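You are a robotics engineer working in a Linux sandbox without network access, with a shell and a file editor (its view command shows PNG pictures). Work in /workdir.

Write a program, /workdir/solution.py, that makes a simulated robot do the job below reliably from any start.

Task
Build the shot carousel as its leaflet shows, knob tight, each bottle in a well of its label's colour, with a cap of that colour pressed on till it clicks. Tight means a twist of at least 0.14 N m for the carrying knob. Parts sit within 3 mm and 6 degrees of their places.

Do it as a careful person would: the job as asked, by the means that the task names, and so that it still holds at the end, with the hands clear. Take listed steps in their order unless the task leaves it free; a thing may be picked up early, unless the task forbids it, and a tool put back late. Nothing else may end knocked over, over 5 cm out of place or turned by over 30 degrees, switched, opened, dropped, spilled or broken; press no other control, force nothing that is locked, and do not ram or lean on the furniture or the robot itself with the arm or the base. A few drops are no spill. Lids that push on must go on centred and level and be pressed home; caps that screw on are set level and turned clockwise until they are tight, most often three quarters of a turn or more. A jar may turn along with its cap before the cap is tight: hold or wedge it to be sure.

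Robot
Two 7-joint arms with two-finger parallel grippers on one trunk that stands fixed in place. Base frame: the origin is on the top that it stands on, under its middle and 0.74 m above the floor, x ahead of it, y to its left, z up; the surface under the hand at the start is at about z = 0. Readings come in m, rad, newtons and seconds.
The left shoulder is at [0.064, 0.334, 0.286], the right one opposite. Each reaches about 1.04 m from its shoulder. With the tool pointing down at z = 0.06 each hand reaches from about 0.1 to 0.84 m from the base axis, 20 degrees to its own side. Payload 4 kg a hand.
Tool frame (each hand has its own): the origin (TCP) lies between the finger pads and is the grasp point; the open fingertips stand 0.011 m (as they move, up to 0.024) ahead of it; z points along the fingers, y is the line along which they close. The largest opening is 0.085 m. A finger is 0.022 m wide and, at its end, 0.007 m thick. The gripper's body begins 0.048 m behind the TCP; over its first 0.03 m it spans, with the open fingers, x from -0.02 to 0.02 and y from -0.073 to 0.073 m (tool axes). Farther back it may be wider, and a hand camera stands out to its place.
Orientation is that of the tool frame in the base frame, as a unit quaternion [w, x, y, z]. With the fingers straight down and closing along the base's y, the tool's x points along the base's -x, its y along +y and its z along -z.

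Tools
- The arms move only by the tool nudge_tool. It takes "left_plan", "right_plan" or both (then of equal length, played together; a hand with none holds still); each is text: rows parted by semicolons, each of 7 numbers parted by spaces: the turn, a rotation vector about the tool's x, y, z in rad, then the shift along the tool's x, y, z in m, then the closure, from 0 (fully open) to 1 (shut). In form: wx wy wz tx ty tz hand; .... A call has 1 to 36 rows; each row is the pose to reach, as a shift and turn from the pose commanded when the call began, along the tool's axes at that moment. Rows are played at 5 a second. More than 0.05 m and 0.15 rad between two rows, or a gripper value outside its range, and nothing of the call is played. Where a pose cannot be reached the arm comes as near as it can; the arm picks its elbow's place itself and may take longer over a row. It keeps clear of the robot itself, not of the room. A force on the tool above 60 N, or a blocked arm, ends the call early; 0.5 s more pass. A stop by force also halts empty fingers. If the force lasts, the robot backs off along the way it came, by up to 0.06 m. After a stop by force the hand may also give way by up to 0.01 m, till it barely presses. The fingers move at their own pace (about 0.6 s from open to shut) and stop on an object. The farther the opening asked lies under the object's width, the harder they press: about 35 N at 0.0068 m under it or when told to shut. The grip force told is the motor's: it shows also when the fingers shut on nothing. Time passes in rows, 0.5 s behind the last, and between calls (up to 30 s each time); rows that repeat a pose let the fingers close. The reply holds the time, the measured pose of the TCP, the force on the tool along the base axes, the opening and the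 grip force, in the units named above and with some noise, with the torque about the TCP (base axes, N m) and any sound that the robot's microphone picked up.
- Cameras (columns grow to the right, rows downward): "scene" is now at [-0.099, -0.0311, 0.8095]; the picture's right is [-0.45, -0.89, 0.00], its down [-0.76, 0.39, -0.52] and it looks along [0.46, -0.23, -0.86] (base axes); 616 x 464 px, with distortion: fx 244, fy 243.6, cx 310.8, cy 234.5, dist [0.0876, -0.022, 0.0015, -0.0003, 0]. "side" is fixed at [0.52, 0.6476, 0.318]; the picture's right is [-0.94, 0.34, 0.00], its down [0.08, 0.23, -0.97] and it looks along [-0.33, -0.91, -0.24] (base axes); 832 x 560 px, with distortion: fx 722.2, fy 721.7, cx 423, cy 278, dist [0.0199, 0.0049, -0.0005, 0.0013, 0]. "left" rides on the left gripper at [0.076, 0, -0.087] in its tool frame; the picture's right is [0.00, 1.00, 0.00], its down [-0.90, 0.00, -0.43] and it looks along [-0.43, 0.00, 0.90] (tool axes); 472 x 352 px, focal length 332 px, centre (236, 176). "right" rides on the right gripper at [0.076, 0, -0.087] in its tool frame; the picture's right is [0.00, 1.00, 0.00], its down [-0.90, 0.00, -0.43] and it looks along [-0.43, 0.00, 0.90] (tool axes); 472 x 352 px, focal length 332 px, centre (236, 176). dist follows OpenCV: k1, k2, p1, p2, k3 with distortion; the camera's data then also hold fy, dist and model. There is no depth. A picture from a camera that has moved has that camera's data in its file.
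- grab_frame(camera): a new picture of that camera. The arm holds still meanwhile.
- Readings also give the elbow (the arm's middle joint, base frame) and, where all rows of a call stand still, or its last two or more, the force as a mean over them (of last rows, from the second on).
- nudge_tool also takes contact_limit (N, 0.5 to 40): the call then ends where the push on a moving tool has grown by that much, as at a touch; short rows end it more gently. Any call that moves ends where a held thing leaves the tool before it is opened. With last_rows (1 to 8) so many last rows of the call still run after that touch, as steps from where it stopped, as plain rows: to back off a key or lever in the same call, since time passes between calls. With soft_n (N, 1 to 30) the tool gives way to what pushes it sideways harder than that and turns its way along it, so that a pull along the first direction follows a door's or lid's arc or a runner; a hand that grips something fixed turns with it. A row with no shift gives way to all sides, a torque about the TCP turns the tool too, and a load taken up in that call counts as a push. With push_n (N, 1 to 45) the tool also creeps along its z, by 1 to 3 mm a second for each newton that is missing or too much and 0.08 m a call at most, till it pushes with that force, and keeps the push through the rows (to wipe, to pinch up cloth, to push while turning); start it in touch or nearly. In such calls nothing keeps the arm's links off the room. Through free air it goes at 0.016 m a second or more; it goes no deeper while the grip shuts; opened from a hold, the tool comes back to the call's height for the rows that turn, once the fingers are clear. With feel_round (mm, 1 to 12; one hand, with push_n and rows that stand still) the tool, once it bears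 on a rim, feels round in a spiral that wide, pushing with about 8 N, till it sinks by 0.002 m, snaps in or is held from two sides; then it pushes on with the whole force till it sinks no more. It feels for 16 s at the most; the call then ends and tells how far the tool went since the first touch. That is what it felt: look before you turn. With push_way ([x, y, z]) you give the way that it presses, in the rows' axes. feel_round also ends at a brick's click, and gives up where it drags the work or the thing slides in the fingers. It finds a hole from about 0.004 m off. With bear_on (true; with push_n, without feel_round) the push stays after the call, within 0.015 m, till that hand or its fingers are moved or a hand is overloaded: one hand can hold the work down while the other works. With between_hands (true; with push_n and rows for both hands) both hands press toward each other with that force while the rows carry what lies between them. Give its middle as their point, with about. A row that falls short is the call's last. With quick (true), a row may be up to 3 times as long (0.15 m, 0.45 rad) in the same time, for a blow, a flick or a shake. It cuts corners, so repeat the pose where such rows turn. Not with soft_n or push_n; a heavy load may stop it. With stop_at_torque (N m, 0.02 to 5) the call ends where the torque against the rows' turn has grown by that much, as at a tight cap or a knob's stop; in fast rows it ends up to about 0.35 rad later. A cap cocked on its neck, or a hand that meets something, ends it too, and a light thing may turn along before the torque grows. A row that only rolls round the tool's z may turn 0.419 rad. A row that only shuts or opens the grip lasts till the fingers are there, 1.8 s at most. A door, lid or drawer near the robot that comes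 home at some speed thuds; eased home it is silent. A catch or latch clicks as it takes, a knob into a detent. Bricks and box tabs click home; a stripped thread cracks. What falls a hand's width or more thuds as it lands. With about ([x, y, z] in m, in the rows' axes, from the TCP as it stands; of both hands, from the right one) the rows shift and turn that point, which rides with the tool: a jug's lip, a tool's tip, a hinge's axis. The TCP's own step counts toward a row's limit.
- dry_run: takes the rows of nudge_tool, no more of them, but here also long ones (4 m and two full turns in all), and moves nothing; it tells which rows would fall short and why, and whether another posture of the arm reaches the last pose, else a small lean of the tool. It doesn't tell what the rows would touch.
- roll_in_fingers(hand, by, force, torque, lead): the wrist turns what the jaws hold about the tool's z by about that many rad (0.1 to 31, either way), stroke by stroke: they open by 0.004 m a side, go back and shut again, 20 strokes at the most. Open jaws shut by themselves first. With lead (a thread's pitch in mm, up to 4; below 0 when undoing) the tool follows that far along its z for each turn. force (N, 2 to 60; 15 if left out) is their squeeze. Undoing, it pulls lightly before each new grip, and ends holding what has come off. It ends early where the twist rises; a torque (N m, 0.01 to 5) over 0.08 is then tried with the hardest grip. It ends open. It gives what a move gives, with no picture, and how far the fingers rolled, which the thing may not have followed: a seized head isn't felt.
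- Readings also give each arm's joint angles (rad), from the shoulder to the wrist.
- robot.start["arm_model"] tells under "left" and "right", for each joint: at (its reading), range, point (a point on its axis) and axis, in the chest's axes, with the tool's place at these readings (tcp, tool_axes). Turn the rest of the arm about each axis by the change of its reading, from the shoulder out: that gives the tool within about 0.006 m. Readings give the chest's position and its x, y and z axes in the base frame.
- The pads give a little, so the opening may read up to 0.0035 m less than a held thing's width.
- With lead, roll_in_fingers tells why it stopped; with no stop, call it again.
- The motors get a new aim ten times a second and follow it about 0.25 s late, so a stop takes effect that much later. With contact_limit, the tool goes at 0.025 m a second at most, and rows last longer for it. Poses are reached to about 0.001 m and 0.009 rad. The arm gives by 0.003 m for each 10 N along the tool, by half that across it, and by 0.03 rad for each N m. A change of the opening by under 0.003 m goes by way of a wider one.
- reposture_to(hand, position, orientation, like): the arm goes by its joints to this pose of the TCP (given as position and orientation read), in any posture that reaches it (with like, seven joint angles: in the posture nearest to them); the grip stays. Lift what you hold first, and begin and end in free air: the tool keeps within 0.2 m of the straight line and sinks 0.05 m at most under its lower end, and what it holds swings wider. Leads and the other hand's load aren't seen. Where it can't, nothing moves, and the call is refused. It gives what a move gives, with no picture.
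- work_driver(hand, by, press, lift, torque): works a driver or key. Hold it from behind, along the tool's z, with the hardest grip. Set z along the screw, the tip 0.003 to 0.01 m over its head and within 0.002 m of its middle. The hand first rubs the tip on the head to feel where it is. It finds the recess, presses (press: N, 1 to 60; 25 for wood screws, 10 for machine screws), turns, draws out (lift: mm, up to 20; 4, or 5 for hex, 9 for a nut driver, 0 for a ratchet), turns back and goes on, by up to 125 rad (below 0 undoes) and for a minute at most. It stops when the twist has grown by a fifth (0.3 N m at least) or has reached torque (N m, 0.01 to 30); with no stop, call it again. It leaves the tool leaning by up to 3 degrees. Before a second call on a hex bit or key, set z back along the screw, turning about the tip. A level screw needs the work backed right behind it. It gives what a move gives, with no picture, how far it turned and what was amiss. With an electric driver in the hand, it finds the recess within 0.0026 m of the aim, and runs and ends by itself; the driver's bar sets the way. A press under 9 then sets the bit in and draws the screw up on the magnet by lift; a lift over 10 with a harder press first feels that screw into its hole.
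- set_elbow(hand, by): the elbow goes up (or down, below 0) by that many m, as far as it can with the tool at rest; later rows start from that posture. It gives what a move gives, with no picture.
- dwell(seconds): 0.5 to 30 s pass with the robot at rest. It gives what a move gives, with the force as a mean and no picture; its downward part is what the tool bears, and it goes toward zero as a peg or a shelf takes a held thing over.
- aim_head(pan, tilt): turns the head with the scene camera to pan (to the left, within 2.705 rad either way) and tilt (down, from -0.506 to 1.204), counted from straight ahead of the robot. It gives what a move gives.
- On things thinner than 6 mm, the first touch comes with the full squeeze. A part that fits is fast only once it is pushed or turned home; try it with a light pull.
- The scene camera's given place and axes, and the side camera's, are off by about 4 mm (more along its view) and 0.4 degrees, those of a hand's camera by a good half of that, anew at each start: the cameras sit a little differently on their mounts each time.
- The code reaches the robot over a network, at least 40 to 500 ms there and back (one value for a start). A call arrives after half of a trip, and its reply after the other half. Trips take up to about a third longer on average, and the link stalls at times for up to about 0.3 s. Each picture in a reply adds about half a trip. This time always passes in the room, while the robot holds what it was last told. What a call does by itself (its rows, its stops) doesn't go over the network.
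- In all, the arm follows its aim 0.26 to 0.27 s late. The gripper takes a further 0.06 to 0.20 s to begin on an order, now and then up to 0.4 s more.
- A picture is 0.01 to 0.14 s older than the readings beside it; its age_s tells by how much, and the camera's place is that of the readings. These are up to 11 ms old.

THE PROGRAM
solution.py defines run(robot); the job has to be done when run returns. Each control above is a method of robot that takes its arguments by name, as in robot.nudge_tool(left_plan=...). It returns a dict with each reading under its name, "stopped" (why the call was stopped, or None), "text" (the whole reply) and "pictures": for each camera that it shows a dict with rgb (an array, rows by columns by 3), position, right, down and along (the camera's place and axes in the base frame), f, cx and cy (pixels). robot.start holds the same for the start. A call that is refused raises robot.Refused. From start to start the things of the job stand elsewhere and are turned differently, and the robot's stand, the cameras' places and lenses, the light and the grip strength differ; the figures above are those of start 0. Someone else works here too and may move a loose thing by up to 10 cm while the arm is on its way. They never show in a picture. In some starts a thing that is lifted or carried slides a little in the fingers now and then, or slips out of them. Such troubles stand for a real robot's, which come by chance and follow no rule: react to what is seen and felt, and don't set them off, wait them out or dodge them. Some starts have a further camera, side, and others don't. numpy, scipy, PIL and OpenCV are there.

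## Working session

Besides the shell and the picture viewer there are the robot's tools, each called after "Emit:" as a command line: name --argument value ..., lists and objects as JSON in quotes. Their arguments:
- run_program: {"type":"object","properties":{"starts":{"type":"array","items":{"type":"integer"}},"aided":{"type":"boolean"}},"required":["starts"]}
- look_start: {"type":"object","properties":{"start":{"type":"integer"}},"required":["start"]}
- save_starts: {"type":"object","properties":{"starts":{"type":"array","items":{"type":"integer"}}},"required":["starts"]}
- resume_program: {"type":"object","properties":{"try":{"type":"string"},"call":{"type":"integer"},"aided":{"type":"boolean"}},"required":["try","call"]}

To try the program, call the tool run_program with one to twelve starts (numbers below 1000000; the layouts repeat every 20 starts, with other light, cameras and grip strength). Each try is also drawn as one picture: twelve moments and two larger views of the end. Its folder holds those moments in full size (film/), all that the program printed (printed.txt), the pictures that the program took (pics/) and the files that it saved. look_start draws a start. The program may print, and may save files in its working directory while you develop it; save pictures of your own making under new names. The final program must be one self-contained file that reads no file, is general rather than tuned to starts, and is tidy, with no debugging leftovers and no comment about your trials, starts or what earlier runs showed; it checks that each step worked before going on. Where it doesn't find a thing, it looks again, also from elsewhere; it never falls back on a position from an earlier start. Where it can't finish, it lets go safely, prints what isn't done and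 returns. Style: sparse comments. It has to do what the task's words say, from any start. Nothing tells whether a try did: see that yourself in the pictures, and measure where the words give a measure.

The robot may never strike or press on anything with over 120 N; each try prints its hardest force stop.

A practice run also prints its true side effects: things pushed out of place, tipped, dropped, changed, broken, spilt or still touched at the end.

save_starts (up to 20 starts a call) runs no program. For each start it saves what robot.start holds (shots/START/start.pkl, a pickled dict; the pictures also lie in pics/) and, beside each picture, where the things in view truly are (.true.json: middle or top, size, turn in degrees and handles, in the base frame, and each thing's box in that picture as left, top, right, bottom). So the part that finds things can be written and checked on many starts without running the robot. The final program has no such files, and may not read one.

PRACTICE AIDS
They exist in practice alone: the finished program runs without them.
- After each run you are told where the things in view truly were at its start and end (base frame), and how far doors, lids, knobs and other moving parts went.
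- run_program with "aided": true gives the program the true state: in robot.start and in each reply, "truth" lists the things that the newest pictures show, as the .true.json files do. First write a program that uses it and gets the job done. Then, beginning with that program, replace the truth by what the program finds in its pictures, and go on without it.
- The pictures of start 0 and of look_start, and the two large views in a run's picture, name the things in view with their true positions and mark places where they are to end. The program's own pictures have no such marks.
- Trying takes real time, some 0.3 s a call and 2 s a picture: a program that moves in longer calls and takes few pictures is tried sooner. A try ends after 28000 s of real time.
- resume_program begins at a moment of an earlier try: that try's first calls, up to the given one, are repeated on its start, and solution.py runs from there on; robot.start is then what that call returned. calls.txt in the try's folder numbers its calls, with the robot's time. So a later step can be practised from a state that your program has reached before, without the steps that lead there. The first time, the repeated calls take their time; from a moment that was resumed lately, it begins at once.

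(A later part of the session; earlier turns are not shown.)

```bash
cd /workdir; cat src/d_space.py src/e_arms.py src/f_moves.py
```

```text
# ---------------------------------------------------------------- reach and clearance

def hand_spheres(width):
    """Spheres (x, y, z, r) in the tool frame that cover fingers, gripper, camera and wrist."""
    tip, half = tip_reach(width), width / 2
    s = []
    for side in (-1, 1):
        for back in np.arange(0.004, 0.04, 0.007):
            s += [(x, side * (half + 0.004), tip - back, 0.004) for x in (-0.0075, 0, 0.0075)]
        s += [(0, side * (half + 0.008), tip - back, 0.006) for back in (0.017, 0.025, 0.033)]
        for x in (-0.007, 0.007):
            s += [(x, side * (half + out), tip - back, 0.009)
                  for out, back in ((0.009, 0.045), (0.017, 0.049), (0.023, 0.055), (0.025, 0.066))]
    span = 0.053 + 0.1 * width
    s += [(x, y, z, 0.012) for x in (-0.009, 0.009) for y in np.linspace(-span, span, 9) for z in (-0.06, -0.082)]
    s += [(-0.046, y, z, 0.016) for y in (-0.02, 0, 0.02) for z in (-0.102, -0.127)]
    s += [(0.082, y, -0.1, 0.022) for y in (-0.01, 0.01)] + [(0.052, 0, -0.117, 0.012)]
    s += [(0.055, y, -0.165, 0.022) for y in (-0.027, 0, 0.027)]
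    s += [(0, 0, z, 0.042) for z in (-0.112, -0.14, -0.17, -0.2, -0.235)]
    s += [(0, 0, -0.275, 0.05), (0, 0, -WRIST_TO_TCP, 0.055)]
    return np.array(s)


def sphere_chain(a, b, count, radius):
    return np.c_[np.linspace(a, b, count), np.full(count, radius)]


def cylinder_distance(points, cylinders):
    """Distance to the nearest of the upright cylinders (x, y, r, bottom, top)."""
    c = np.asarray(cylinders, float).reshape(-1, 5)
    out = np.hypot(points[..., 0, None] - c[:, 0], points[..., 1, None] - c[:, 1]) - c[:, 2]
    over = np.maximum(points[..., 2, None] - c[:, 4], c[:, 3] - points[..., 2, None])
    gap = np.hypot(np.maximum(out, 0), np.maximum(over, 0)) + np.minimum(np.maximum(out, over), 0)
    return gap.min(axis=-1, initial=1.0)


@dataclass
class Room:
    """The corner that the table stands in, the leaflet, and the line left of which other things stand."""
    right: float
    back: float
    leaflet_front: float
    leaflet_right: float
    left: float = 2.0

    def distance(self, points):
        x, y, z = np.moveaxis(points, -1, 0)
        leaflet = np.maximum.reduce([(self.leaflet_front - x) * 0.82 + z * 0.57, self.leaflet_right - y, z - 0.3])
        others = np.maximum(self.left - y, z - 0.16)
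        return np.minimum.reduce([y - self.right - 0.008, self.back - x - 0.012, leaflet - 0.005, others])


class Chain:
    """An arm's joints, to foresee where the robot will put its elbow."""

    def __init__(self, model, chest):
        self.zero = np.array(model["at"])
        self.points = np.vstack([model["point"], model["tcp"]]) + chest
        self.hinges = unit(np.array(model["axis"]))
        self.tool = np.array(model["tool_axes"]).T

    def place(self, joints):
        frame, points, hinges = np.eye(3), [self.points[0]], []
        for hinge, swing, link in zip(self.hinges, turn(self.hinges * (joints - self.zero)[:, None]), np.diff(self.points, axis=0)):
            hinges.append(frame @ hinge)
            frame = frame @ swing
            points.append(points[-1] + frame @ link)
        return np.array(points), np.array(hinges), frame @ self.tool

    def elbows(self, joints, poses):
        joints, found = np.array(joints), []
        for pose in poses:
            for _ in range(3):
                points, hinges, axes = self.place(joints)
                error = np.r_[pose.p - points[-1], Rotation.from_matrix(pose.axes @ axes.T).as_rotvec()]
                jacobian = np.hstack([np.cross(hinges, points[-1] - points[:-1]), hinges]).T
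                joints = joints + jacobian.T @ np.linalg.solve(jacobian @ jacobian.T + 1e-4 * np.eye(6), error)
            found.append(points[3])
        return np.array(found)


class Space:
    """Tells which tool poses an arm reaches with its elbow up, and how much room they leave."""

    def __init__(self, start):
        chest = np.array(start["chest position"])
        self.chain = {hand: Chain(start["arm_model"][hand], chest) for hand in HANDS}
        self.shoulder = {hand: at_height(chain.points[0], chain.points[1, 2]) for hand, chain in self.chain.items()}
        self.stands = [(0.01, 0, 0.05, 0, 0.09)] + [(x, 0, 0.036, 0.08, 0.125) for x in (0.03, 0, -0.04, -0.08)]
        self.stands += [(0.06, y, 0.019, 0.08, 0.125) for y in (-0.014, 0.014)]
        for x, y, _ in self.shoulder.values():
            self.stands += [(x, y, 0.048, 0, 0.22), (x, y, 0.068, 0.22, 0.35)]
        self.pole = np.vstack([sphere_chain((-0.02, 0, 0.12), (-0.15, 0, 0.78), 22, 0.025), [-0.11, -0.02, 0.83, 0.08]])
        self.room = None

    def has_view(self, eye, point):
        return cylinder_distance(np.linspace(point, eye, 25)[1:], self.stands).min() > 0.012

    def posture(self, hand, p, axes):
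        """Joint angles, elbows, wrists and a mask of what is reachable, for arrays of poses."""
        shoulder = self.shoulder[hand]
        wrist = p - WRIST_TO_TCP * axes[:, :, 2]
        d = wrist - shoulder
        azimuth = np.arctan2(d[:, 1], d[:, 0])
        bend = np.arccos(np.clip((norm(d) ** 2 - UPPER_ARM ** 2 - FOREARM ** 2) / (2 * UPPER_ARM * FOREARM), -1, 1))
        lean = np.arctan2(norm(d[:, :2]), d[:, 2]) - np.arctan2(FOREARM * np.sin(bend), UPPER_ARM + FOREARM * np.cos(bend))
        elbow = shoulder + UPPER_ARM * (turn_z(azimuth) @ turn_y(lean))[:, :, 2]
        local = np.swapaxes(turn_z(azimuth) @ turn_y(lean + bend), 1, 2) @ axes
        swivel = np.arctan2(local[:, 1, 2], local[:, 0, 2])
        nod = np.arccos(np.clip(local[:, 2, 2], -1, 1))
        roll = np.arctan2(-local[:, 2, 1], local[:, 2, 0])
        sign = 1 if hand == "left" else -1
        joints = np.c_[-sign * azimuth, lean, 0 * lean, bend, sign * swivel, nod, sign * roll]
        ok = ((bend > 0.4) & (bend < 2.46) & (nod > 0.25) & (nod < 1.98) & (abs(roll) < 2.8)
              & (abs(swivel) < 1.75) & (abs(azimuth) < 2.2) & (norm(d[:, :2]) > 0.17))
        return joints, elbow, wrist, ok

    def clearance(self, hand, poses, spheres, things, other_arm, joints=None):
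        """Least gap round the arm at each pose, or -1 where it is out of reach; with joints, the poses are a path."""
        p = np.array([q.p for q in poses])
        axes = tool_axes([q.yaw for q in poses], [q.pitch for q in poses])
        _, elbow, wrist, ok = self.posture(hand, p, axes)
        if joints is not None:
            elbow = self.chain[hand].elbows(joints, poses)
        result = np.full(len(p), -1.0)
        balls = np.vstack([self.pole, other_arm])
        for i in np.flatnonzero(ok):
            arm = np.vstack([np.c_[p[i] + spheres[:, :3] @ axes[i].T, spheres[:, 3]],
                             sphere_chain(wrist[i], elbow[i], 6, 0.055), [*elbow[i], 0.07]])
            at, radius = arm[:, :3], arm[:, 3]
            near = balls[norm(balls[:, None, :3] - at[::6]).min(axis=1) < 0.25]
            to_balls = (norm(at[:, None] - near[:, :3]) - near[:, 3]).min(axis=1, initial=1.0)
            to_table = np.where(radius > 0.0115, at[:, 2] - 0.003, 1.0)
            gaps = [self.room.distance(at), cylinder_distance(at, self.stands) - 0.006, to_balls - 0.015,
                    cylinder_distance(at, things) - 0.002, to_table]
            result[i] = (np.minimum.reduce(gaps) - radius).min()
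        return result

    def sweep(self, hand, a, b):
        """Poses from a to b that keep the wrist off the shoulder and the roll within its range."""
        shoulder = self.shoulder[hand]
        ends = np.array([q.p - WRIST_TO_TCP * q.axes[:, 2] - shoulder for q in (a, b)])[:, :2]
        azimuths = np.arctan2(ends[:, 1], ends[:, 0])
        rolls = (np.array([a.yaw, b.yaw]) - azimuths) % TAU
        count = int(max(norm(b.p - a.p) / 0.025, abs(np.diff(rolls + azimuths)[0]) / 0.2, abs(b.pitch - a.pitch) / 0.08)) + 2
        line = np.linspace(*ends, count)
        line = unit(line) * np.maximum(norm(line), min(0.29, *norm(ends)))[:, None]
        yaws = np.arctan2(line[:, 1], line[:, 0]) + np.linspace(*rolls, count)
        pitches = np.linspace(a.pitch, b.pitch, count)
        xy = shoulder[:2] + line + WRIST_TO_TCP * tool_axes(yaws, pitches)[:, :2, 2]
        return [Pose(*q) for q in zip(np.c_[xy, np.linspace(a.p[2], b.p[2], count)], yaws, pitches)]


# ---------------------------------------------------------------- motion

def eased(length):
    """Fractions of a way that is so many full-speed rows long, with a soft start and end."""
    count = 1
    while True:
        i = np.arange(count)
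        speed = np.minimum.reduce([np.ones(count), 0.35 * (i + 1), 0.2 + 0.35 * i[::-1]])
        if speed.sum() >= length:
            return np.cumsum(speed) / speed.sum()
        count += 1


def timed(poses, step):
    """Rows (position, axes) along the poses."""
    p = np.array([q.p for q in poses])
    angles = np.c_[np.unwrap([q.yaw for q in poses]), [q.pitch for q in poses]]
    along = np.r_[0, np.cumsum(np.maximum(norm(np.diff(p, axis=0)) / step, norm(np.diff(angles, axis=0)) / 0.135) + 1e-9)]
    rows = np.array([np.interp(eased(along[-1]) * along[-1], along, v) for v in np.c_[p, angles].T]).T
    return [(row[:3], tool_axes(*row[3:])) for row in rows]


class Arms:
    """Sends poses in the base frame to the robot and keeps its newest readings."""

    def __init__(self, robot):
        self.robot = robot
        self.reading = robot.start
        self.aim = {hand: self.frame(hand) for hand in HANDS}
        self.closure = {hand: 0.0 for hand in HANDS}
        self.heard = ""

    def frame(self, hand):
        w, x, y, z = self.reading[hand + "_orientation"]
        return np.array(self.reading[hand + "_position"]), Rotation.from_quat([x, y, z, w]).as_matrix()

    def pose(self, hand):
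        p, axes = self.aim[hand]
        return Pose(p, np.arctan2(-axes[0, 1], axes[1, 1]), np.arctan2(-axes[2, 0], -axes[2, 2]))

    def width(self, hand):
        return self.reading[hand + "_width"]

    def joints(self, hand):
        return np.array(self.reading[hand + "_joint angles"])

    def force(self, hand):
        return np.array(self.reading[hand + "_force"])

    def call(self, control, **arguments):
        self.reading = getattr(self.robot, control)(**arguments)
        self.heard += " " + str(self.reading.get("heard") or "")
        return self.reading["stopped"]

    def plan(self, hand, rows):
        p, axes = self.aim[hand]
        lines, last = [], np.zeros(3)
        for q, r in rows:
            short = Rotation.from_matrix(axes.T @ r).as_rotvec()
            last = min((short + n * TAU * unit(short) for n in (0, -1, 1)), key=lambda v: norm(v - last))
            lines.append(" ".join(f"{v:.5f}" for v in [*last, *(q - p) @ axes, self.closure[hand]]))
        return {hand + "_plan": "; ".join(lines)}

    def play(self, hand, rows, **options):
        """Plays the rows; returns why they ended early, or None."""
        for first in range(0, len(rows), 36):
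            chunk = rows[first:first + 36]
            stopped = self.call("nudge_tool", **self.plan(hand, chunk), **options)
            p, axes = self.frame(hand)
            strayed = norm(p - chunk[-1][0]) > 0.005 or np.linalg.norm(axes - chunk[-1][1]) > 0.03
            self.aim[hand] = (p, axes) if stopped or strayed or "push_n" in options else chunk[-1]
            if stopped:
                return stopped
        return None

    def follow(self, hand, legs, step=0.045, **options):
        return self.play(hand, [row for leg in legs for row in timed(leg, step)], **options)

    def move(self, hand, pose, step=0.035, **options):
        return self.follow(hand, [[self.pose(hand), pose]], step, **options)

    def settle(self, hand, pose, within=0.6 * MM):
        """Goes to a nearby pose and trims what the joints' friction leaves over."""
        trim = np.zeros(3)
        for attempt in range(5):
            error = self.frame(hand)[0] - pose.p
            aimed = self.pose(hand)
            if norm(error * [1, 1, 0.5]) < within and abs(wrap(aimed.yaw - pose.yaw)) + abs(aimed.pitch - pose.pitch) < 0.005:
                return
            if attempt or norm(aimed.p - pose.p) < 0.3 * MM:
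                trim -= np.clip(0.6 * error, -1.5 * MM, 1.5 * MM)
            self.move(hand, pose.shifted(trim), step=0.02)

    def set_opening(self, hand, width):
        """Takes effect with the next move."""
        self.closure[hand] = float(np.clip(1 - width / OPEN, 0, 1))

    def grip(self, hand, width):
        self.set_opening(hand, width)
        self.play(hand, [self.aim[hand]])

    def press(self, hand, force, **options):
        down = -self.aim[hand][1][2]
        return self.play(hand, [self.aim[hand]] * 6, push_n=force, push_way=down.tolist(), **options)

    def would_reach(self, hand, legs):
        poses = [q for leg in legs for q in leg[1:-1:3] + [leg[-1]]]
        poses = [poses[i] for i in np.unique(np.linspace(0, len(poses) - 1, 36).round().astype(int))]
        return "would fall short" not in self.robot.dry_run(**self.plan(hand, [(q.p, q.axes) for q in poses]))["text"]

    def reposture(self, hand, pose, joints):
        x, y, z, w = Rotation.from_matrix(pose.axes).as_quat().tolist()
        try:
            self.call("reposture_to", hand=hand, position=pose.p.tolist(), orientation=[w, x, y, z], like=joints.tolist())
        except self.robot.Refused:
            return False
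        self.aim[hand] = self.frame(hand)
        return True


class Mover:
    """Takes the hands from place to place, one at work and the other parked high."""

    def __init__(self, robot):
        self.robot = robot
        self.arms = Arms(robot)
        self.space = Space(robot.start)
        self.parking = {}
        for hand, azimuth in zip(HANDS, (0.7, 0.1)):
            out = 0.315 * np.array([np.cos(azimuth), np.sin(azimuth), 0])
            self.parking[hand] = Pose(at_height(self.space.shoulder[hand] + out, 0.44), azimuth + np.pi, 0.0)

    def other_arm(self, hand, parked=True):
        other = HANDS[hand == "left"]
        pose = self.parking[other] if parked else self.arms.pose(other)
        _, elbow, wrist, _ = self.space.posture(other, pose.p[None], pose.axes[None])
        return np.vstack([sphere_chain(self.space.shoulder[other] + 0.08 * UP, elbow[0], 6, 0.065),
                          sphere_chain(elbow[0], wrist[0], 5, 0.06), sphere_chain(wrist[0], pose.p + 0.05 * UP, 5, 0.09)])

    def straighten(self, hand, slack):
        """Stands the elbow upright again once it has drifted sideways."""
        pose = self.arms.pose(hand)
        joints, elbow, _, ok = self.space.posture(hand, pose.p[None], pose.axes[None])
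        now = np.array(self.arms.reading[hand + "_elbow"])
        drift = norm(now - elbow[0])
        twisted = abs(self.arms.joints(hand)[2]) > 1.5
        if ok[0] and (twisted or drift > slack or (drift > 0.02 and self.space.room.distance(now) < 0.09)):
            self.arms.reposture(hand, pose, joints[0])

    def routes(self, hand, here, goal, floor):
        shoulder = self.space.shoulder[hand]
        middle = unit(at_height((here.p + goal.p) / 2 - shoulder, 0))
        detours = [None] + [shoulder + 0.38 * way for way in (middle, unit(at_height([0.33, 0] - shoulder[:2], 0)))]
        for detour in detours:
            for z in max(floor, min(here.p[2], goal.p[2])) + np.array([0, 0.025, 0.05, 0.08, 0.11, 0.15, 0.2, 0.27]):
                a, b = (q.shifted(max(z - q.p[2], 0) * UP) for q in (here, goal))
                stops = [a, b]
                if detour is not None:
                    stops.insert(1, Pose(at_height(detour, z), np.arctan2(*(shoulder - detour)[1::-1]), 0.0))
                across = [self.space.sweep(hand, *pair) for pair in zip(stops, stops[1:])]
                rise, sink = (self.space.sweep(hand, *pair) for pair in ((here, a), (b, goal)))
                yield [rise] * (a.p[2] > here.p[2] + MM).item() + across + [sink] * (b.p[2] > goal.p[2] + MM).item()

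    def find_route(self, hand, goal, things, load, floor):
        here = self.arms.pose(hand)
        setting = np.vstack([hand_spheres(self.arms.width(hand)), load]), things, self.other_arm(hand, parked=False)

        def is_clear(poses, joints=None):
            gaps = self.space.clearance(hand, poses, *setting, joints)
            at_ends = np.minimum(np.maximum.accumulate(gaps), np.maximum.accumulate(gaps[::-1])[::-1])
            return gaps[-1] > -0.02 and (gaps > np.minimum(at_ends, 0) - 3 * MM).all()

        for legs in self.routes(hand, here, goal, floor):
            path = [q for leg in legs for q in leg]
            if is_clear(path) and is_clear(path, self.arms.joints(hand)) and self.arms.would_reach(hand, legs):
                return legs
        return None

    def travel(self, hand, goal, things, load=np.zeros((0, 4)), floor=0.14):
        """Goes by the lowest route that is well clear of the things; level legs keep the TCP above floor."""
        legs = self.find_route(hand, goal, np.add(things, [0, 0, 0.012, 0, 0.008]), load, floor)
        if legs is None:
            return False
        stopped = self.arms.follow(hand, legs)
        if not stopped and 0.004 < norm(self.arms.frame(hand)[0] - goal.p) < 0.03:
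            stopped = self.arms.move(hand, goal)
        if stopped or norm(self.arms.frame(hand)[0] - goal.p) > 0.008:
            raise Trouble(f"the {hand} hand was stopped on its way: {stopped}")
        return True

    def park(self, hand, things):
        if norm(self.arms.pose(hand).p - self.parking[hand].p) > 0.01:
            if not self.travel(hand, self.parking[hand], things, floor=0.22):
                raise Trouble(f"the {hand} hand finds no way to its parking place")
            self.straighten(hand, 0.03)
```

```bash
cd /workdir; cat src/g_world.py src/h_look.py src/i_plan.py
```

```text
# ---------------------------------------------------------------- what stands where

class World:
    """The loose parts, each with the number of pictures in a row that showed it, and the carousel so far."""

    def __init__(self, space):
        self.space = space
        self.loose = {}
        self.built = []
        self.mounts = {hand: np.zeros(6) for hand in HANDS}

    def parts(self, but=None):
        return [part for part in [*self.built, *self.loose] if part is not but]

    def cylinders(self, but=None):
        return np.reshape([c for part in self.parts(but) for c in part.cylinders()], (-1, 5))

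    def has_room(self, part):
        return cylinder_distance(part.p, self.cylinders() * [1, 1, 1, 0, 1]) > part.kind.radius

    def mounted(self, kind):
        return [part for part in self.built if part.kind is kind]

    def mount(self, part):
        self.loose.pop(part, None)
        self.built.append(part)

    def places(self, kind):
        """The free places on the carousel for a part of this kind."""
        if kind in STACK:
            return [Part(kind, at_height(self.built[0].p, STACK[kind]))]
        colour = next(colour for colour in BOTTLE if kind in (BOTTLE[colour], CAP[colour]))
        if kind is CAP[colour]:
            points = [bottle.point(CAP_SEAT) for bottle in self.mounted(BOTTLE[colour])]
        else:
            points = self.mounted(TURNTABLE)[0].wells(WELL_FLOOR)[np.array(WELL_COLOURS) == colour]
        return [Part(kind, p) for p in points if all(norm(p - part.p) > 0.02 for part in self.mounted(kind))]

    def found(self, kind):
        """The loose parts of a kind, the best attested first."""
        parts = [part for part, votes in self.loose.items() if part.kind is kind and votes > 0]
        return sorted(parts, key=self.loose.get, reverse=True)[:kind.count - len(self.mounted(kind))]

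    def missing(self, kind, held=()):
        return kind.count - len(self.mounted(kind)) - len(self.found(kind)) - sum(part.kind is kind for part in held)

    def update(self, view, held=()):
        """Takes in a picture. Returns whether it showed the carousel."""
        carousel_seen = bool(self.built) and self.follow_carousel(view, held)
        for part in self.loose:
            others = [*self.parts(but=part), *held]
            sight = in_sight(view, part, others)
            match = sight > 0.6 and recognise(view, part, others, 0.007)
            if match:
                part.p, part.axes = match.p, match.axes
                self.loose[part] = max(self.loose[part], 0) + 1
            elif sight > 0.9 and self.space.has_view(view.eye, part.p):
                self.loose[part] = min(self.loose[part], 1) - 1
        for kind in KINDS:
            if len(self.mounted(kind)) < kind.count:
                self.discover(view, kind, held)
        self.loose = {part: votes for part, votes in self.loose.items()
                      if self.space.room.distance(part.p) > -0.01 and (votes > 0 or (votes > -2 and self.missing(part.kind, held) > 0))}
        return carousel_seen

    def discover(self, view, kind, held):
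        for xy in find_rims(view, *kind.rim):
            standing = self.built + [part for part, votes in self.loose.items() if votes > 0]
            part, others = Part(kind, at_height(xy, 0.0)), [*standing, *held]
            if self.space.room.distance(part.p) < 0 or xy[0] < -0.02:
                continue
            if any(norm(xy - other.p[:2]) < kind.radius + other.kind.radius - 0.004 for other in standing):
                continue
            if in_sight(view, part, others) > 0.6 and (kind is TURNTABLE or not wrong_colours(view, part, others)):
                if part := recognise(view, part, others, 0.003):
                    self.loose[part] = 1

    def follow_carousel(self, view, held):
        base = (self.mounted(TURNTABLE) or self.built)[0]
        radius, height = base.kind.rim
        others = [*self.parts(but=base), *held]
        match = in_sight(view, base, held) > 0.3 and recognise(view, base, others, 0.006)
        if not match:
            for xy in find_rims(view, radius, base.p[2] + height)[:2]:
                seed = Part(base.kind, at_height(xy, base.p[2]), base.axes)
                match = match or (in_sight(view, seed, held) > 0.6 and recognise(view, seed, held, 0.004))
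        if match:
            swing = match.axes @ base.axes.T
            for part, moved in [(part, part.moved(match.p - swing @ base.p, swing)) for part in self.built]:
                part.p, part.axes = moved.p, moved.axes
        return bool(match)


class Looker(Mover):
    """Keeps the world up to date with the hands' cameras."""

    ANYTHING = [(0, 0, 2, 0, 0.18)]

    def __init__(self, robot):
        super().__init__(robot)
        self.world = World(self.space)
        self.hand = "right"

    def hands(self):
        return sorted(HANDS, key=lambda hand: hand != self.hand)

    def change_to(self, hand):
        if hand != self.hand:
            self.park(self.hand, self.world.cylinders())
            self.hand = hand

    def picture(self):
        hand = self.hand
        self.arms.call("dwell", seconds=0.5)
        picture = self.robot.grab_frame(camera=hand)["pictures"][hand]
        return HandView(picture, hand, self.arms.frame(hand), self.arms.width(hand), self.world.mounts[hand])

    def view_of(self, target, distance, hands=None, facing=None):
        """Brings an empty hand's camera over the target, if possible facing that way."""
        things = self.ANYTHING if distance > 0.35 else np.vstack([self.world.cylinders(), (0, 0, 2, 0, 0.09)])
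        poses = []
        for pitch, yaw in product((0.1, -0.2, 0.4), YAWS):
            axes = tool_axes(yaw, pitch)
            eye = target - distance * axes @ CAMERA_AIM
            if self.space.has_view(eye, target):
                poses.append(Pose(eye - axes @ CAMERA_AT, yaw, pitch))
        for hand in (hands or self.hands()) if poses else ():
            here = self.arms.pose(hand)
            gaps = self.space.clearance(hand, poses, hand_spheres(OPEN), things, self.other_arm(hand))
            costs = [len(self.space.sweep(hand, here, q)) + 30 * q.pitch if facing is None
                     else abs(wrap(q.yaw - facing)) + 3 * abs(q.pitch) for q in poses]
            for i in [i for i in np.argsort(costs) if gaps[i] > 0.01][:3]:
                self.change_to(hand)
                if self.travel(hand, poses[i], things):
                    if distance > 0.35:
                        self.straighten(hand, 0.08)
                    return self.picture()
        return None

    def survey(self, facing=None):
        """Yields pictures from all over the table."""
        for hand in HANDS:
            if self.arms.width(hand) < 0.08:
                self.arms.grip(hand, OPEN)
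        for row, y in enumerate(self.space.room.right + np.array([0.72, 0.44, 0.17])):
            for x in (0.14, 0.33, 0.52)[::1 if row % 2 else -1]:
                if view := self.view_of(np.array([x, y, 0.02]), 0.42, HANDS if y > 0.05 else HANDS[::-1], facing):
                    self.world.update(view)
                    yield view

    def measure_room(self):
        views = [View(self.robot.start["pictures"]["scene"])]
        for hand in HANDS:
            self.arms.call("set_elbow", hand=hand, by=0.2)
        pan, tilt = self.robot.start["head pan, tilt"]
        for aside in (0, -0.4, 0.4):
            if aside:
                self.arms.call("aim_head", pan=pan + aside, tilt=tilt)
            views.append(View(self.robot.grab_frame(camera="scene")["pictures"]["scene"]))
            self.space.room = find_room(views)
            if self.space.room:
                break
        else:
            raise Trouble("the table's edges were not found")
        for hand in HANDS:
            self.park(hand, self.ANYTHING)
        views.append(View(self.robot.grab_frame(camera="scene")["pictures"]["scene"]))
        self.space.room = find_room(views) or self.space.room

    def take_stock(self):
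        """Finds the parts, then the cameras' true places from close looks at them from several sides."""
        world = self.world
        views = list(self.survey())
        more = chain(self.survey(np.pi), self.survey(0.0))
        while any(map(world.missing, KINDS)) and (view := next(more, None)):
            views.append(view)
        if world.missing(FOOT) or world.missing(TURNTABLE):
            raise Trouble("the foot or the turntable was not found")
        self.space.room.left = world.found(TURNTABLE)[0].p[1] + TURNTABLE.radius + 0.03
        parts = [part for kind in KINDS for part in world.found(kind)]
        for hand in self.hands():
            handy = self.space.shoulder[hand] * [1, 0.3, 0] + [0.3, 0, 0]
            spot = at_height(min(parts, key=lambda part: norm(part.p - handy)).p, 0.05)
            away = np.arctan2(*(spot - self.space.shoulder[hand])[1::-1])
            views += filter(None, [self.view_of(spot, 0.25, [hand], away + roll) for roll in (1.1, np.pi, TAU - 1.1)])
        world.mounts, shifts = find_mounts(views, parts)
        for part, shift in zip(parts, shifts):
            part.p = part.p + shift
        world.mount(parts[0])

    def find_carousel(self):
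        view = self.view_of(at_height(self.world.built[0].p, 0.05), 0.38)
        if not (view and self.world.update(view)) and not any(self.world.follow_carousel(view, ()) for view in self.survey()):
            raise Trouble("the carousel was not found")

    def search(self, kind):
        """Looks for a loose part of this kind: where one was last seen, then everywhere."""
        world = self.world
        for part in [part for part in world.loose if part.kind is kind]:
            if not world.found(kind) and (view := self.view_of(part.p, 0.4)):
                world.update(view)
        views = chain(self.survey(), self.survey(np.pi), self.survey(0.0))
        while not world.found(kind):
            if not next(views, None):
                raise Trouble(f"no loose {kind.name} was found")
        return world.found(kind)


# ---------------------------------------------------------------- choosing grips

Grip = namedtuple("Grip", "cost hand part pose lift")
PITCHES = (0.0, -0.2, 0.2, -0.4, 0.4, -0.6, 0.6, -0.8, 0.8)
STAND_OFF = 0.09


def grip_pose(part, yaw, pitch):
    """Holds an upright part with the pads' lowest corner at its grip height."""
    tip = tip_reach(part.kind.grip_width)
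    on_axis = tool_axes(yaw, pitch) @ [0.007 * np.clip(pitch / 0.5, -1, 1), 0, tip - 0.004]
    height = part.p[2] + part.kind.grip_height + tip * np.cos(pitch) + PAD_HALF * abs(np.sin(pitch))
    return Pose(at_height(part.p - on_axis, height), yaw, pitch)


def backed_off(pose, by=STAND_OFF):
    return pose.shifted(-by * pose.axes[:, 2])


def rising(pose, drift):
    """Straight up or, with drift, also away from whatever made the hand lean."""
    return at_height(-drift * pose.axes[:, 2], 1.0)


def in_tool_frame(part, p, axes):
    return part.moved(-p @ axes, axes.T)


def hover_height(place):
    """How high a part's underside is held while its place is looked at."""
    if place.p[2] < 0.01:
        return 0.11
    return 0.135 if place.kind in BOTTLE.values() else 0.185


class Planner(Looker):
    """Chooses hand, grip and, where a part has to change either, a spot to set it down."""

    def best_grip(self, hand, part, pitch, slack, drift=0.0):
        spheres, other_arm = hand_spheres(part.kind.grip_width + slack), self.other_arm(hand)
        on_spindle = part.kind in STACK and part.p[2] > 0.01
        things = [] if on_spindle else self.world.cylinders(but=part)
        lift = hover_height(part) - part.p[2]
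        top = max(lift, 0.195 - part.p[2])
        poses = [grip_pose(part, yaw, pitch) for yaw in YAWS]
        if on_spindle:
            poses = [Pose(at_height(q.p, max(q.p[2], OVER_SPINDLE)), q.yaw, q.pitch) for q in poses]
        gaps = np.full(len(poses), 0.015)
        laden = np.vstack([spheres, in_tool_frame(part, poses[0].p, poses[0].axes).spheres()])
        for back, up in [(back, 0) for back in (0, 0.02, 0.05, STAND_OFF)] + [(0, up) for up in (0.015, 0.04, 0.075, lift, top)]:
            way = [backed_off(q, back).shifted(up * rising(q, drift)) for q in poses]
            gaps = np.minimum(gaps, self.space.clearance(hand, way, laden if drift * up else spheres, things, other_arm))
            poses, gaps = [q for q, gap in zip(poses, gaps) if gap > 0], gaps[gaps > 0]
            if not poses:
                return None
        here = self.arms.pose(hand)
        costs = np.array([len(self.space.sweep(hand, here, q)) for q in poses]) - 4000 * gaps
        costs += 30 * np.array([sum(norm(q.p - bad.p) < 0.02 and abs(wrap(q.yaw - bad.yaw)) < 0.6 for bad in self.failed) for q in poses])
        best = poses[np.argmin(costs)]
        return Grip(costs.min(), hand, part, best, lift * rising(best, drift))

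    def best_of(self, hand, parts, pitch, slack, drift=0.0):
        grips = filter(None, (self.best_grip(hand, part, pitch, slack, drift) for part in parts))
        return min(grips, key=lambda grip: grip.cost, default=None)

    def free_spots(self, kind, but=None):
        """Places on the table with room for a hand round them, the roomiest first."""
        room = self.space.room
        points = level_grid(np.arange(0.1, room.back, 0.02), np.arange(room.right, room.left, 0.02), 0.0).reshape(-1, 3)
        carousel = (*self.world.built[0].p[:2], TURNTABLE.radius + 0.02 * (kind is not TURNTABLE), 0, 1)
        things = np.vstack([self.world.cylinders(but), self.space.stands, carousel]) * [1, 1, 1, 0, 1]
        gaps = np.minimum(cylinder_distance(points, things), room.distance(points)) - kind.radius
        spots = []
        for i in np.argsort(-gaps):
            if gaps[i] > 0.008 and all(norm(points[i] - spot.p) > 0.04 for spot in spots):
                spots.append(Part(kind, points[i]))
        return spots

    def ways_in(self, kind):
        """Each hand and pitch with which a part of this kind can be put on the carousel."""
        for pitch, hand in product(PITCHES[:1 if kind is KNOB else 5], self.hands()):
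            if self.best_of(hand, self.world.places(kind), pitch, RELEASE_SLACK):
                yield hand, pitch

    def plan_direct(self, parts):
        for hand, pitch in self.ways_in(parts[0].kind):
            if grip := self.best_of(hand, parts, pitch, PICK_SLACK):
                return grip
        return None

    def plan_aside(self, parts, next_ways):
        """A grip, and a spot from which the part can be taken again in one of the next ways."""
        for drift, pitch, hand in product((0.0, 0.6, 1.3), PITCHES, self.hands()):
            if grip := self.best_of(hand, parts, pitch, PICK_SLACK, drift):
                for spot in self.free_spots(grip.part.kind, grip.part):
                    if all(self.best_grip(h, spot, p, PICK_SLACK) for h, p in [(hand, pitch), *next_ways]):
                        return grip, spot
        raise Trouble(f"no hand can get at the {parts[0].kind.name}")
```

```bash
cd /workdir; cat src/j_job.py; cat dev/rec_job.py; cat dev/u.py; cat /tmp/a.py
```

```text
# ---------------------------------------------------------------- the job

class Builder(Planner):
    def __init__(self, robot):
        super().__init__(robot)
        self.held = self.origin = None
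        self.failed = []
        self.knob_tight = False

    def held_part(self):
        return self.held.moved(*self.arms.frame(self.hand))

    def hold(self, part):
        p, axes = self.arms.frame(self.hand)
        self.held = part.moved(-p @ axes, axes.T)
        self.held.p[1] = 0

    def check_hold(self):
        kind = self.held.kind
        if self.arms.width(self.hand) < kind.grip_width - SQUEEZE + 1.5 * MM:
            self.world.loose[Part(kind, at_height(self.held_part().p, 0.0))] = 0
            self.held = None
            raise Trouble(f"the {kind.name} is not in the fingers")

    def look_at_held(self):
        """Takes a picture and follows any slide of the part between the pads."""
        view = self.picture()
        self.check_hold()
        part, (p, axes) = self.held_part(), view.tool
        freedoms = [slide(axes[:, 0], 0.005), slide(axes[:, 2], 0.01), spin(axes[:, 1], p + 0.015 * axes[:, 2], 0.2)]
        _, unmoved = fit(view, [part], [slide(axis, 0.5 * MM) for axis in axes.T])
        (slid,), support = fit(view, [part], freedoms)
        if support > unmoved + 0.04:
            self.hold(slid)
        return view

    def carry(self, goal):
        floor = 0.11 + self.arms.frame(self.hand)[0][2] - self.held_part().p[2]
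        if not self.travel(self.hand, goal, self.world.cylinders(), self.held.spheres(), floor):
            raise Trouble(f"there is no way to carry the {self.held.kind.name}")

    def pose_for(self, point, yaw):
        """The tool pose in which the held part stands upright on the point."""
        pitch = np.arctan2(-self.held.axes[0, 2], -self.held.axes[2, 2])
        return Pose(point - tool_axes(yaw, pitch) @ self.held.p, yaw, pitch)

    def pick(self, grip):
        _, hand, part, pose, lift = grip
        kind, world, arms = part.kind, self.world, self.arms
        self.change_to(hand)
        arms.set_opening(hand, kind.grip_width + PICK_SLACK)
        self.failed.append(pose)
        if not self.travel(hand, backed_off(pose), world.cylinders()):
            raise Trouble(f"there is no way to the {kind.name}")
        votes = world.loose[part]
        world.update(self.picture())
        if world.loose.get(part, 0) <= votes:
            world.loose[part] = 0
            raise Trouble(f"the {kind.name} is not where it was")
        pose = grip_pose(part, pose.yaw, pose.pitch)
        gaps = self.space.clearance(hand, [backed_off(pose, by) for by in (0, 0.02, 0.05)], hand_spheres(arms.width(hand)),
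                                    world.cylinders(but=part), self.other_arm(hand))
        if gaps.min() < -1.5 * MM:
            raise Trouble(f"something stands too near the {kind.name}")
        stopped = arms.move(hand, pose, step=0.005, contact_limit=5)
        if stopped:
            raise Trouble(f"the fingers met something at the {kind.name}")
        arms.settle(hand, pose, within=MM)
        arms.grip(hand, kind.grip_width - SQUEEZE)
        if abs(arms.width(hand) - kind.grip_width) > 3.5 * MM:
            arms.grip(hand, arms.width(hand) + PICK_SLACK)
            world.loose[part] = 0
            raise Trouble(f"the fingers did not close on the {kind.name}")
        self.failed.pop()
        del world.loose[part]
        self.hold(part)
        self.origin = part
        arms.move(hand, pose.shifted(lift), step=0.025)
        self.check_hold()

    def lower(self, pose, force=4):
        return self.arms.move(self.hand, pose, step=0.004, contact_limit=force)

    def release(self):
        self.arms.grip(self.hand, self.held.kind.grip_width + RELEASE_SLACK)
        self.held = None

    def withdraw(self):
        self.arms.move(self.hand, backed_off(self.arms.pose(self.hand)), step=0.025)

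    def set_down(self, spots):
        pitch = self.pose_for(UP, 0).pitch
        for spot in spots:
            grip = self.best_grip(self.hand, spot, pitch, PICK_SLACK)
            if grip and self.world.has_room(spot):
                self.carry(self.pose_for(at_height(spot.p, hover_height(spot)), grip.pose.yaw))
                self.world.update(self.look_at_held(), [self.held_part()])
                if self.world.has_room(spot):
                    break
        else:
            raise Trouble(f"there is no room to set the {self.held.kind.name} down")
        self.arms.move(self.hand, self.pose_for(spot.p + 0.015 * UP, grip.pose.yaw), step=0.02)
        self.lower(self.pose_for(spot.p - 0.002 * UP, grip.pose.yaw), force=3)
        self.check_hold()
        self.world.loose[spot] = 1
        self.release()
        self.withdraw()

    def move_aside(self, parts, next_ways=()):
        grip, spot = self.plan_aside(parts, next_ways)
        self.pick(grip)
        self.set_down([spot, *self.free_spots(spot.kind)])

    def fetch(self, kind):
        if kind is TURNTABLE:
            foot = self.world.built[0]
            while near := [part for other in KINDS[2:] for part in self.world.found(other)
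                           if norm(part.p - foot.p) < kind.radius + other.radius + 0.008]:
                self.move_aside(near[:1])
        parts = self.search(kind)
        grip = self.plan_direct(parts)
        if not grip:
            self.move_aside(parts, list(self.ways_in(kind))[:1])
            grip = self.plan_direct(self.search(kind))
        if not grip:
            raise Trouble(f"no hand can bring the {kind.name} to its place")
        self.pick(grip)

    def hover(self):
        """Brings the held part over a free place and looks at both. Returns the place and the tool's yaw."""
        kind, world = self.held.kind, self.world
        for _ in range(3):
            grip = self.best_of(self.hand, world.places(kind), self.pose_for(UP, 0).pitch, RELEASE_SLACK)
            if not grip:
                raise Trouble(f"the {kind.name} cannot reach its place as it is held")
            self.carry(self.pose_for(at_height(grip.part.p, hover_height(grip.part)), grip.pose.yaw))
            view = self.look_at_held()
            if kind is not TURNTABLE and not world.update(view, [self.held_part()]):
                raise Trouble("the carousel is not where it was")
            if kind in CAP.values():
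                bottle = min(world.built, key=lambda part: norm(part.point(CAP_SEAT) - grip.part.p))
                bottle.p = (recognise(view, bottle, [*world.parts(but=bottle), self.held_part()], 0.003) or bottle).p
            place = min(world.places(kind), key=lambda place: norm(place.p - grip.part.p))
            if norm(place.p - grip.part.p) < 0.008:
                return place, grip.pose.yaw
        raise Trouble("the carousel does not stand still")

    def insert(self, place, yaw):
        """Lowers the held part to its place, feeling for the opening where it catches."""
        kind, hand, arms = place.kind, self.hand, self.arms
        entry = (FOOT.height if kind in STACK else place.p[2] + WELL_TOP - WELL_FLOOR) + 0.005
        seat = place.p + KNOB_THREAD * UP * (kind is KNOB)
        above = self.pose_for(at_height(seat, entry), yaw)
        arms.follow(hand, [[arms.pose(hand), self.pose_for(at_height(seat, hover_height(place) - 0.008), yaw), above]], step=0.02)
        arms.settle(hand, above)
        for _ in range(4):
            lowest = max(self.pose_for(seat, yaw).p[2], OVER_SPINDLE)
            here = arms.pose(hand)
            self.lower(here.shifted((lowest - 0.0015 - here.p[2]) * UP))
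            self.check_hold()
            if arms.frame(hand)[0][2] < lowest + 0.002:
                return
            self.look_at_held()
            if self.held_part().p[2] < seat[2] + 0.002:
                return
            arms.press(hand, 8, feel_round=4)
        raise Trouble(f"the {kind.name} does not go down to its place")

    def press_cap(self):
        self.arms.press(self.hand, 15)
        if not any(sound in self.arms.heard for sound in ("snap", "click")):
            raise Trouble("the cap did not click")

    def tighten_knob(self):
        hand, arms = self.hand, self.arms
        self.held = None
        for _ in range(5):
            arms.call("roll_in_fingers", hand=hand, by=15, force=30, torque=0.16, lead=KNOB_LEAD)
            if "torque" in str(arms.reading["stopped"]):
                break
        arms.aim[hand] = arms.frame(hand)
        arms.grip(hand, KNOB.grip_width - SQUEEZE)
        arms.press(hand, 12)
        p, axes = arms.aim[hand]
        stopped = arms.play(hand, [(p, axes @ turn_z(0.015 * row)) for row in range(1, 37)], push_n=12, stop_at_torque=0.19)
        self.knob_tight = "torque" in str(stopped)
        arms.grip(hand, KNOB.grip_width + PICK_SLACK)

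    def confirm(self, place):
        """Looks whether the part sits in its place, from a second side if need be."""
        world, view = self.world, self.picture()
        for turned in (2.0, -2.0, None):
            if view and (part := recognise(view, place, world.parts(), 0.004)):
                world.mount(part)
                world.update(view)
                return
            view = turned and self.view_of(place.middle, 0.3, facing=self.arms.pose(self.hand).yaw + turned)
        raise Trouble(f"the {place.kind.name} is not seen in its place")

    def add(self, kind):
        self.fetch(kind)
        place, yaw = self.hover()
        self.arms.heard = ""
        self.insert(place, yaw)
        if kind in CAP.values():
            self.press_cap()
        if kind is KNOB:
            self.tighten_knob()
        else:
            self.release()
        self.withdraw()
        self.confirm(place)

    def recover(self):
        """Gets clear of the work and frees the hand."""
        hand, arms = self.hand, self.arms
        if self.held:
            self.check_hold()
            arms.move(hand, arms.pose(hand).shifted(max(0.185 - self.held_part().p[2], 0.001) * UP), step=0.02)
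            self.set_down([*self.free_spots(self.held.kind), self.origin])
        elif arms.pose(hand).p[2] < 0.11:
            self.withdraw()

    def build(self):
        self.measure_room()
        self.take_stock()
        troubles = 0
        for kind in [*STACK, *BOTTLE.values(), *CAP.values()]:
            while len(self.world.mounted(kind)) < kind.count:
                try:
                    if troubles:
                        self.recover()
                        self.find_carousel()
                    self.add(kind)
                    troubles = 0
                except Trouble as trouble:
                    troubles += 1
                    if troubles == 5:
                        raise
                    print(f"Trying again: {trouble}.")

    def finish(self):
        for step in (self.recover, self.recover, lambda: self.park(self.hand, self.world.cylinders())):
            try:
                step()
            except (Trouble, self.robot.Refused) as trouble:
                print(f"While getting clear: {trouble}.")

    def not_done(self):
        left = [f"{kind.count - len(self.world.mounted(kind))} x {kind.name} not in place"
                for kind in KINDS[1:] if len(self.world.mounted(kind)) < kind.count]
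        return left + ["knob not tight"] * (not self.knob_tight)


def run(robot):
    builder = Builder(robot)
    try:
        builder.build()
    except (Trouble, robot.Refused) as trouble:
        print(f"Stopping: {trouble}.")
    builder.finish()
    left = builder.not_done()
    print(f"Not done: {'; '.join(left)}." if left else "The carousel is built.")


import pickle as _pk,time as _tm,sys as _sys
class _Rec:
    def __init__(s,robot):
        s._r=robot; s.start=robot.start; s.Refused=robot.Refused; s.last=robot.start; s.n=0; s.f=open('log.txt','w')
    def __getattr__(s,name):
        f=getattr(s._r,name)
        def g(**k):
            fr=_sys._getframe(1); st=[]; b=None
            while fr:
                n=fr.f_code.co_name
                if isinstance(fr.f_locals.get('self'),Builder): b=fr.f_locals['self']
                if n=='build': break
                if n not in ('call','play','follow','add'): st.append(n)
                fr=fr.f_back
            s.n+=1
            try: r=f(**k)
            except Exception as e:
                s.f.write(f'{s.n} {name} REFUSED {e} {k}\n'); s.f.flush(); raise
            h=k.get('hand') or ('left' if 'left_plan' in k else 'right' if 'right_plan' in k else b.hand)
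            o=f"{s.n} {'/'.join(st[::-1][-4:])}"
            if 'left_position' in r:
                s.last=r
                if name!='dwell': s.f.write(f"{o} t{r['t']:.0f} {h[0]} {(np.array(r[h+'_position'])*1000).round(1).tolist()} F{r[h+'_force']} Tz{r[h+'_wrist_torque'][2]} w{r[h+'_width']*1000:.1f} {r.get('heard') or ''} {(r['stopped'] or '').split('; the commanded')[0]}\n")
            if name=='dry_run' and 'short' in r['text']: s.f.write(f"{o} {r['text']}\n")
            if name=='grab_frame':
                T=lambda p:(p.kind.name,p.p,p.axes)
                _pk.dump({**s.last,**r,'state':dict(loose=[(T(p),n) for p,n in b.world.loose.items()],built=[T(p) for p in b.world.built],held=b.held and T(b.held),mounts=b.world.mounts,room=b.space.room and vars(b.space.room),where=o)},open(f'g{s.n:04d}.pkl','wb'))
                s.f.write(f"{o} PIC held={b.held and (b.held.kind.name,(b.held.p*1000).round(1).tolist(),round(float(b.held.axes[0,2]),3))}\n")
            s.f.flush()
            return r
        return g
_run=run
_print=print
def run(robot):
    global print
    t0=_tm.time(); rec=_Rec(robot)
    def print(*a):
        _print(f'[{rec.n}]',*a); rec.f.write('### '+' '.join(map(str,a))+'\n')
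    _run(rec); _print('real',round(_tm.time()-t0),'cpu',round(_tm.process_time()))
import sys,pickle,glob,json,time
sys.path.insert(0,'/workdir/dev')
from lib import *
from mont import mont
np.set_printoptions(suppress=True,precision=4,linewidth=170)
L=lambda f:pickle.load(open(f,'rb'))
def toolof(r,h):
    if h+'_orientation' not in r:
        p=r['pictures'][h]; A=np.array([p['right'],p['down'],p['along']]); R=A.T@CAMERA_AXES
        R=Rotation.from_matrix(R).as_matrix()
        return p['position']-R@[0.0757,0,-0.0855],R
    w,x,y,z=r[h+'_orientation']; return np.array(r[h+'_position']),Rotation.from_quat([x,y,z,w]).as_matrix()
def draw(pic,pix,scale=2,col=(255,0,255),im=None):
    if im is None: im=cv2.resize(pic['rgb'][:,:,::-1].copy(),None,fx=scale,fy=scale,interpolation=cv2.INTER_CUBIC)
    for u in pix:
        cv2.circle(im,tuple((((u+0.5)*scale-0.5)*16).round().astype(int).tolist()),12,col,-1,cv2.LINE_AA,4)
    return im
NAMES={'carousel foot':FOOT,'bearing ring':RING,'day turntable':TURNTABLE,'ginger shot bottle':BOTTLE['green'],'turmeric shot bottle':BOTTLE['orange'],'column sleeve':SLEEVE,'green shot cap':CAP['green'],'orange shot cap':CAP['orange'],'carrying knob':KNOB}
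def truth_parts(truth):
    return [Part(NAMES[t['name']],at_height(t['centre'],t['foot_top_z'][0]),turn_z(np.radians(t['yaw']+(-90 if t['name']=='day turntable' else 0)))) for t in truth if t['name'] in NAMES]
def hv(r,mount=None,width=None):
    h=[k for k in r['pictures'] if k in HANDS][0]
    v=HandView(r['pictures'][h],h,toolof(r,h),width or r.get(h+'_width',OPEN),np.zeros(6) if mount is None else mount[h]); v.pic=r['pictures'][h]; return v
CAMERA_AXES = np.array([[0, 1, 0], [-0.90259, 0, -0.4305], [-0.4305, 0, 0.90259]])
def handpk(d): return [r for r in map(L,sorted(glob.glob(d+'/g*.pkl'))) if set(r['pictures'])&set(HANDS)]
def overlay(v,parts,scale=2,others=()):
    im=draw(v.pic,[],scale)
    for p in parts:
        c=Contour(v,p.outline(v.eye),[*parts,*others],level_slides(1)); im=draw(v.pic,c.pixels,scale,im=im)
    return im
def why(v,p,O):
    (q,),s=fit(v,[p],level_slides(0.007)+([spin(UP,p.p,0.15)] if p.kind is TURNTABLE else []),O); out=f'{p.kind.name} sup {s:.2f} sight {in_sight(v,q,O):.2f}'
    for pts,c in q.patches(v.eye):
        if len(pts)==0: continue
        pts=pts[v.shows(pts,[q,*O])]
        if len(pts)>8 and not has_colour(v,pts,c): out+=f' {c}:{np.median(sample(v.tint,v.project(pts)),axis=0).round(2)}'
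    return out,q
def crop(v,q,size=230,ov=True,text=''):
    u=v.project(q.middle); h=int(max(q.kind.radius,q.kind.height/2)*1.3/norm(v.eye-q.middle)*332)+12
    im=np.pad(overlay(v,[q] if ov else [],3),((3*h,3*h),(3*h,3*h),(0,0))); x,y=np.clip(u.astype(int),0,[471,351])*3
    im=cv2.resize(im[y:y+6*h,x:x+6*h],(size,size),interpolation=cv2.INTER_AREA); cv2.putText(im,text,(2,12),0,0.45,(255,0,0),1); return im
KN={k.name:k for k in KINDS}
def state(f):
    r=L(f); s=r['state']; P=lambda t:Part(KN[t[0]],t[1],t[2])
    v=hv(r,s['mounts']); loose={P(t):n for t,n in s['loose']}; built=[P(t) for t in s['built']]
    held=[P(s['held']).moved(*v.tool)] if s['held'] else []
    return r,v,loose,built,held
class _R:
    def dry_run(s,**k): return {'text':''}
def builder(f):
    r=L(f); s=r['state']; n=int(f.split('_start')[1].split('/')[0]); R=_R()
    R.start=r.get('start') or L(f'/workdir/shots/{n%20}/start.pkl'); b=Builder(R); b.arms.reading=r
    P=lambda t:Part(KN[t[0]],t[1],t[2])
    for h in HANDS: b.arms.aim[h]=b.arms.frame(h)
    b.space.room=s['room'] and Room(**s['room']); w=b.world; w.mounts=s['mounts']; w.loose={P(t):n for t,n in s['loose']}; w.built=[P(t) for t in s['built']]
    b.held=s['held'] and P(s['held']); h=[k for k in r['pictures'] if k in HANDS]
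    if h: b.hand=h[0]; b.view=hv(r,s['mounts'])
    return b
from u import *
from multiprocessing import Pool
def find_slide(view, part):
    p, axes = view.tool
    pivot = p + 0.015 * axes[:, 2]
    ray = unit(pivot - view.eye)
    across = np.cross(axes[:, 1], ray)
    (still,), support = fit(view, [part], [slide(across, 0.5 * MM), slide(axes[:, 1], MM), slide(ray, MM)])
    best = still, support + 0.04
    for depth in (-0.003, 0.003, 0.009):
        seed = still.moved(depth * ray, np.eye(3))
        (seed,), s = fit(view, [seed], [slide(across, 0.009), spin(axes[:, 1], pivot, 0.16), slide(ray, 0.003)])
        (seed,), s = fit(view, [seed], [slide(across, 0.001), spin(axes[:, 1], pivot, 0.03), slide(ray, 0.002), slide(axes[:, 1], .7*MM)])
        best = max(best, (seed, s), key=lambda r: r[1])
    return best,support,best[0] is still
def one(f):
    if not L(f)['state']['held']: return
    b=builder(f); view=b.view; t0=time.time()
    part, (p, axes) = b.held_part(), view.tool
    (q,s),s0,still=find_slide(view,part)
    g=part.kind.grip_height+.008; d=(q.point(g)-part.point(g))@axes*1000
    if not still or s0<.4: return f'{f[9:-4]} {part.kind.name[:8]:8} {s0:.2f} {still} {s:.2f} {d.round(1)} {(q.axes[:,2]-part.axes[:,2])@axes[:,0]:.3f} {time.time()-t0:.1f}s',cv2.resize(overlay(view,[q],3)[330:930,460:960],(300,360),interpolation=cv2.INTER_AREA)
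R=[r for r in Pool(2).map(one,sorted(glob.glob('runs/01[45]_start*/g*.pkl'))) if r]
for r in R: print(r[0]); cv2.putText(r[1],r[0][5:14],(2,14),0,.5,(255,0,0),1)
mont([r[1] for r in R if 'turnt' not in r[0]][:24],6)
```

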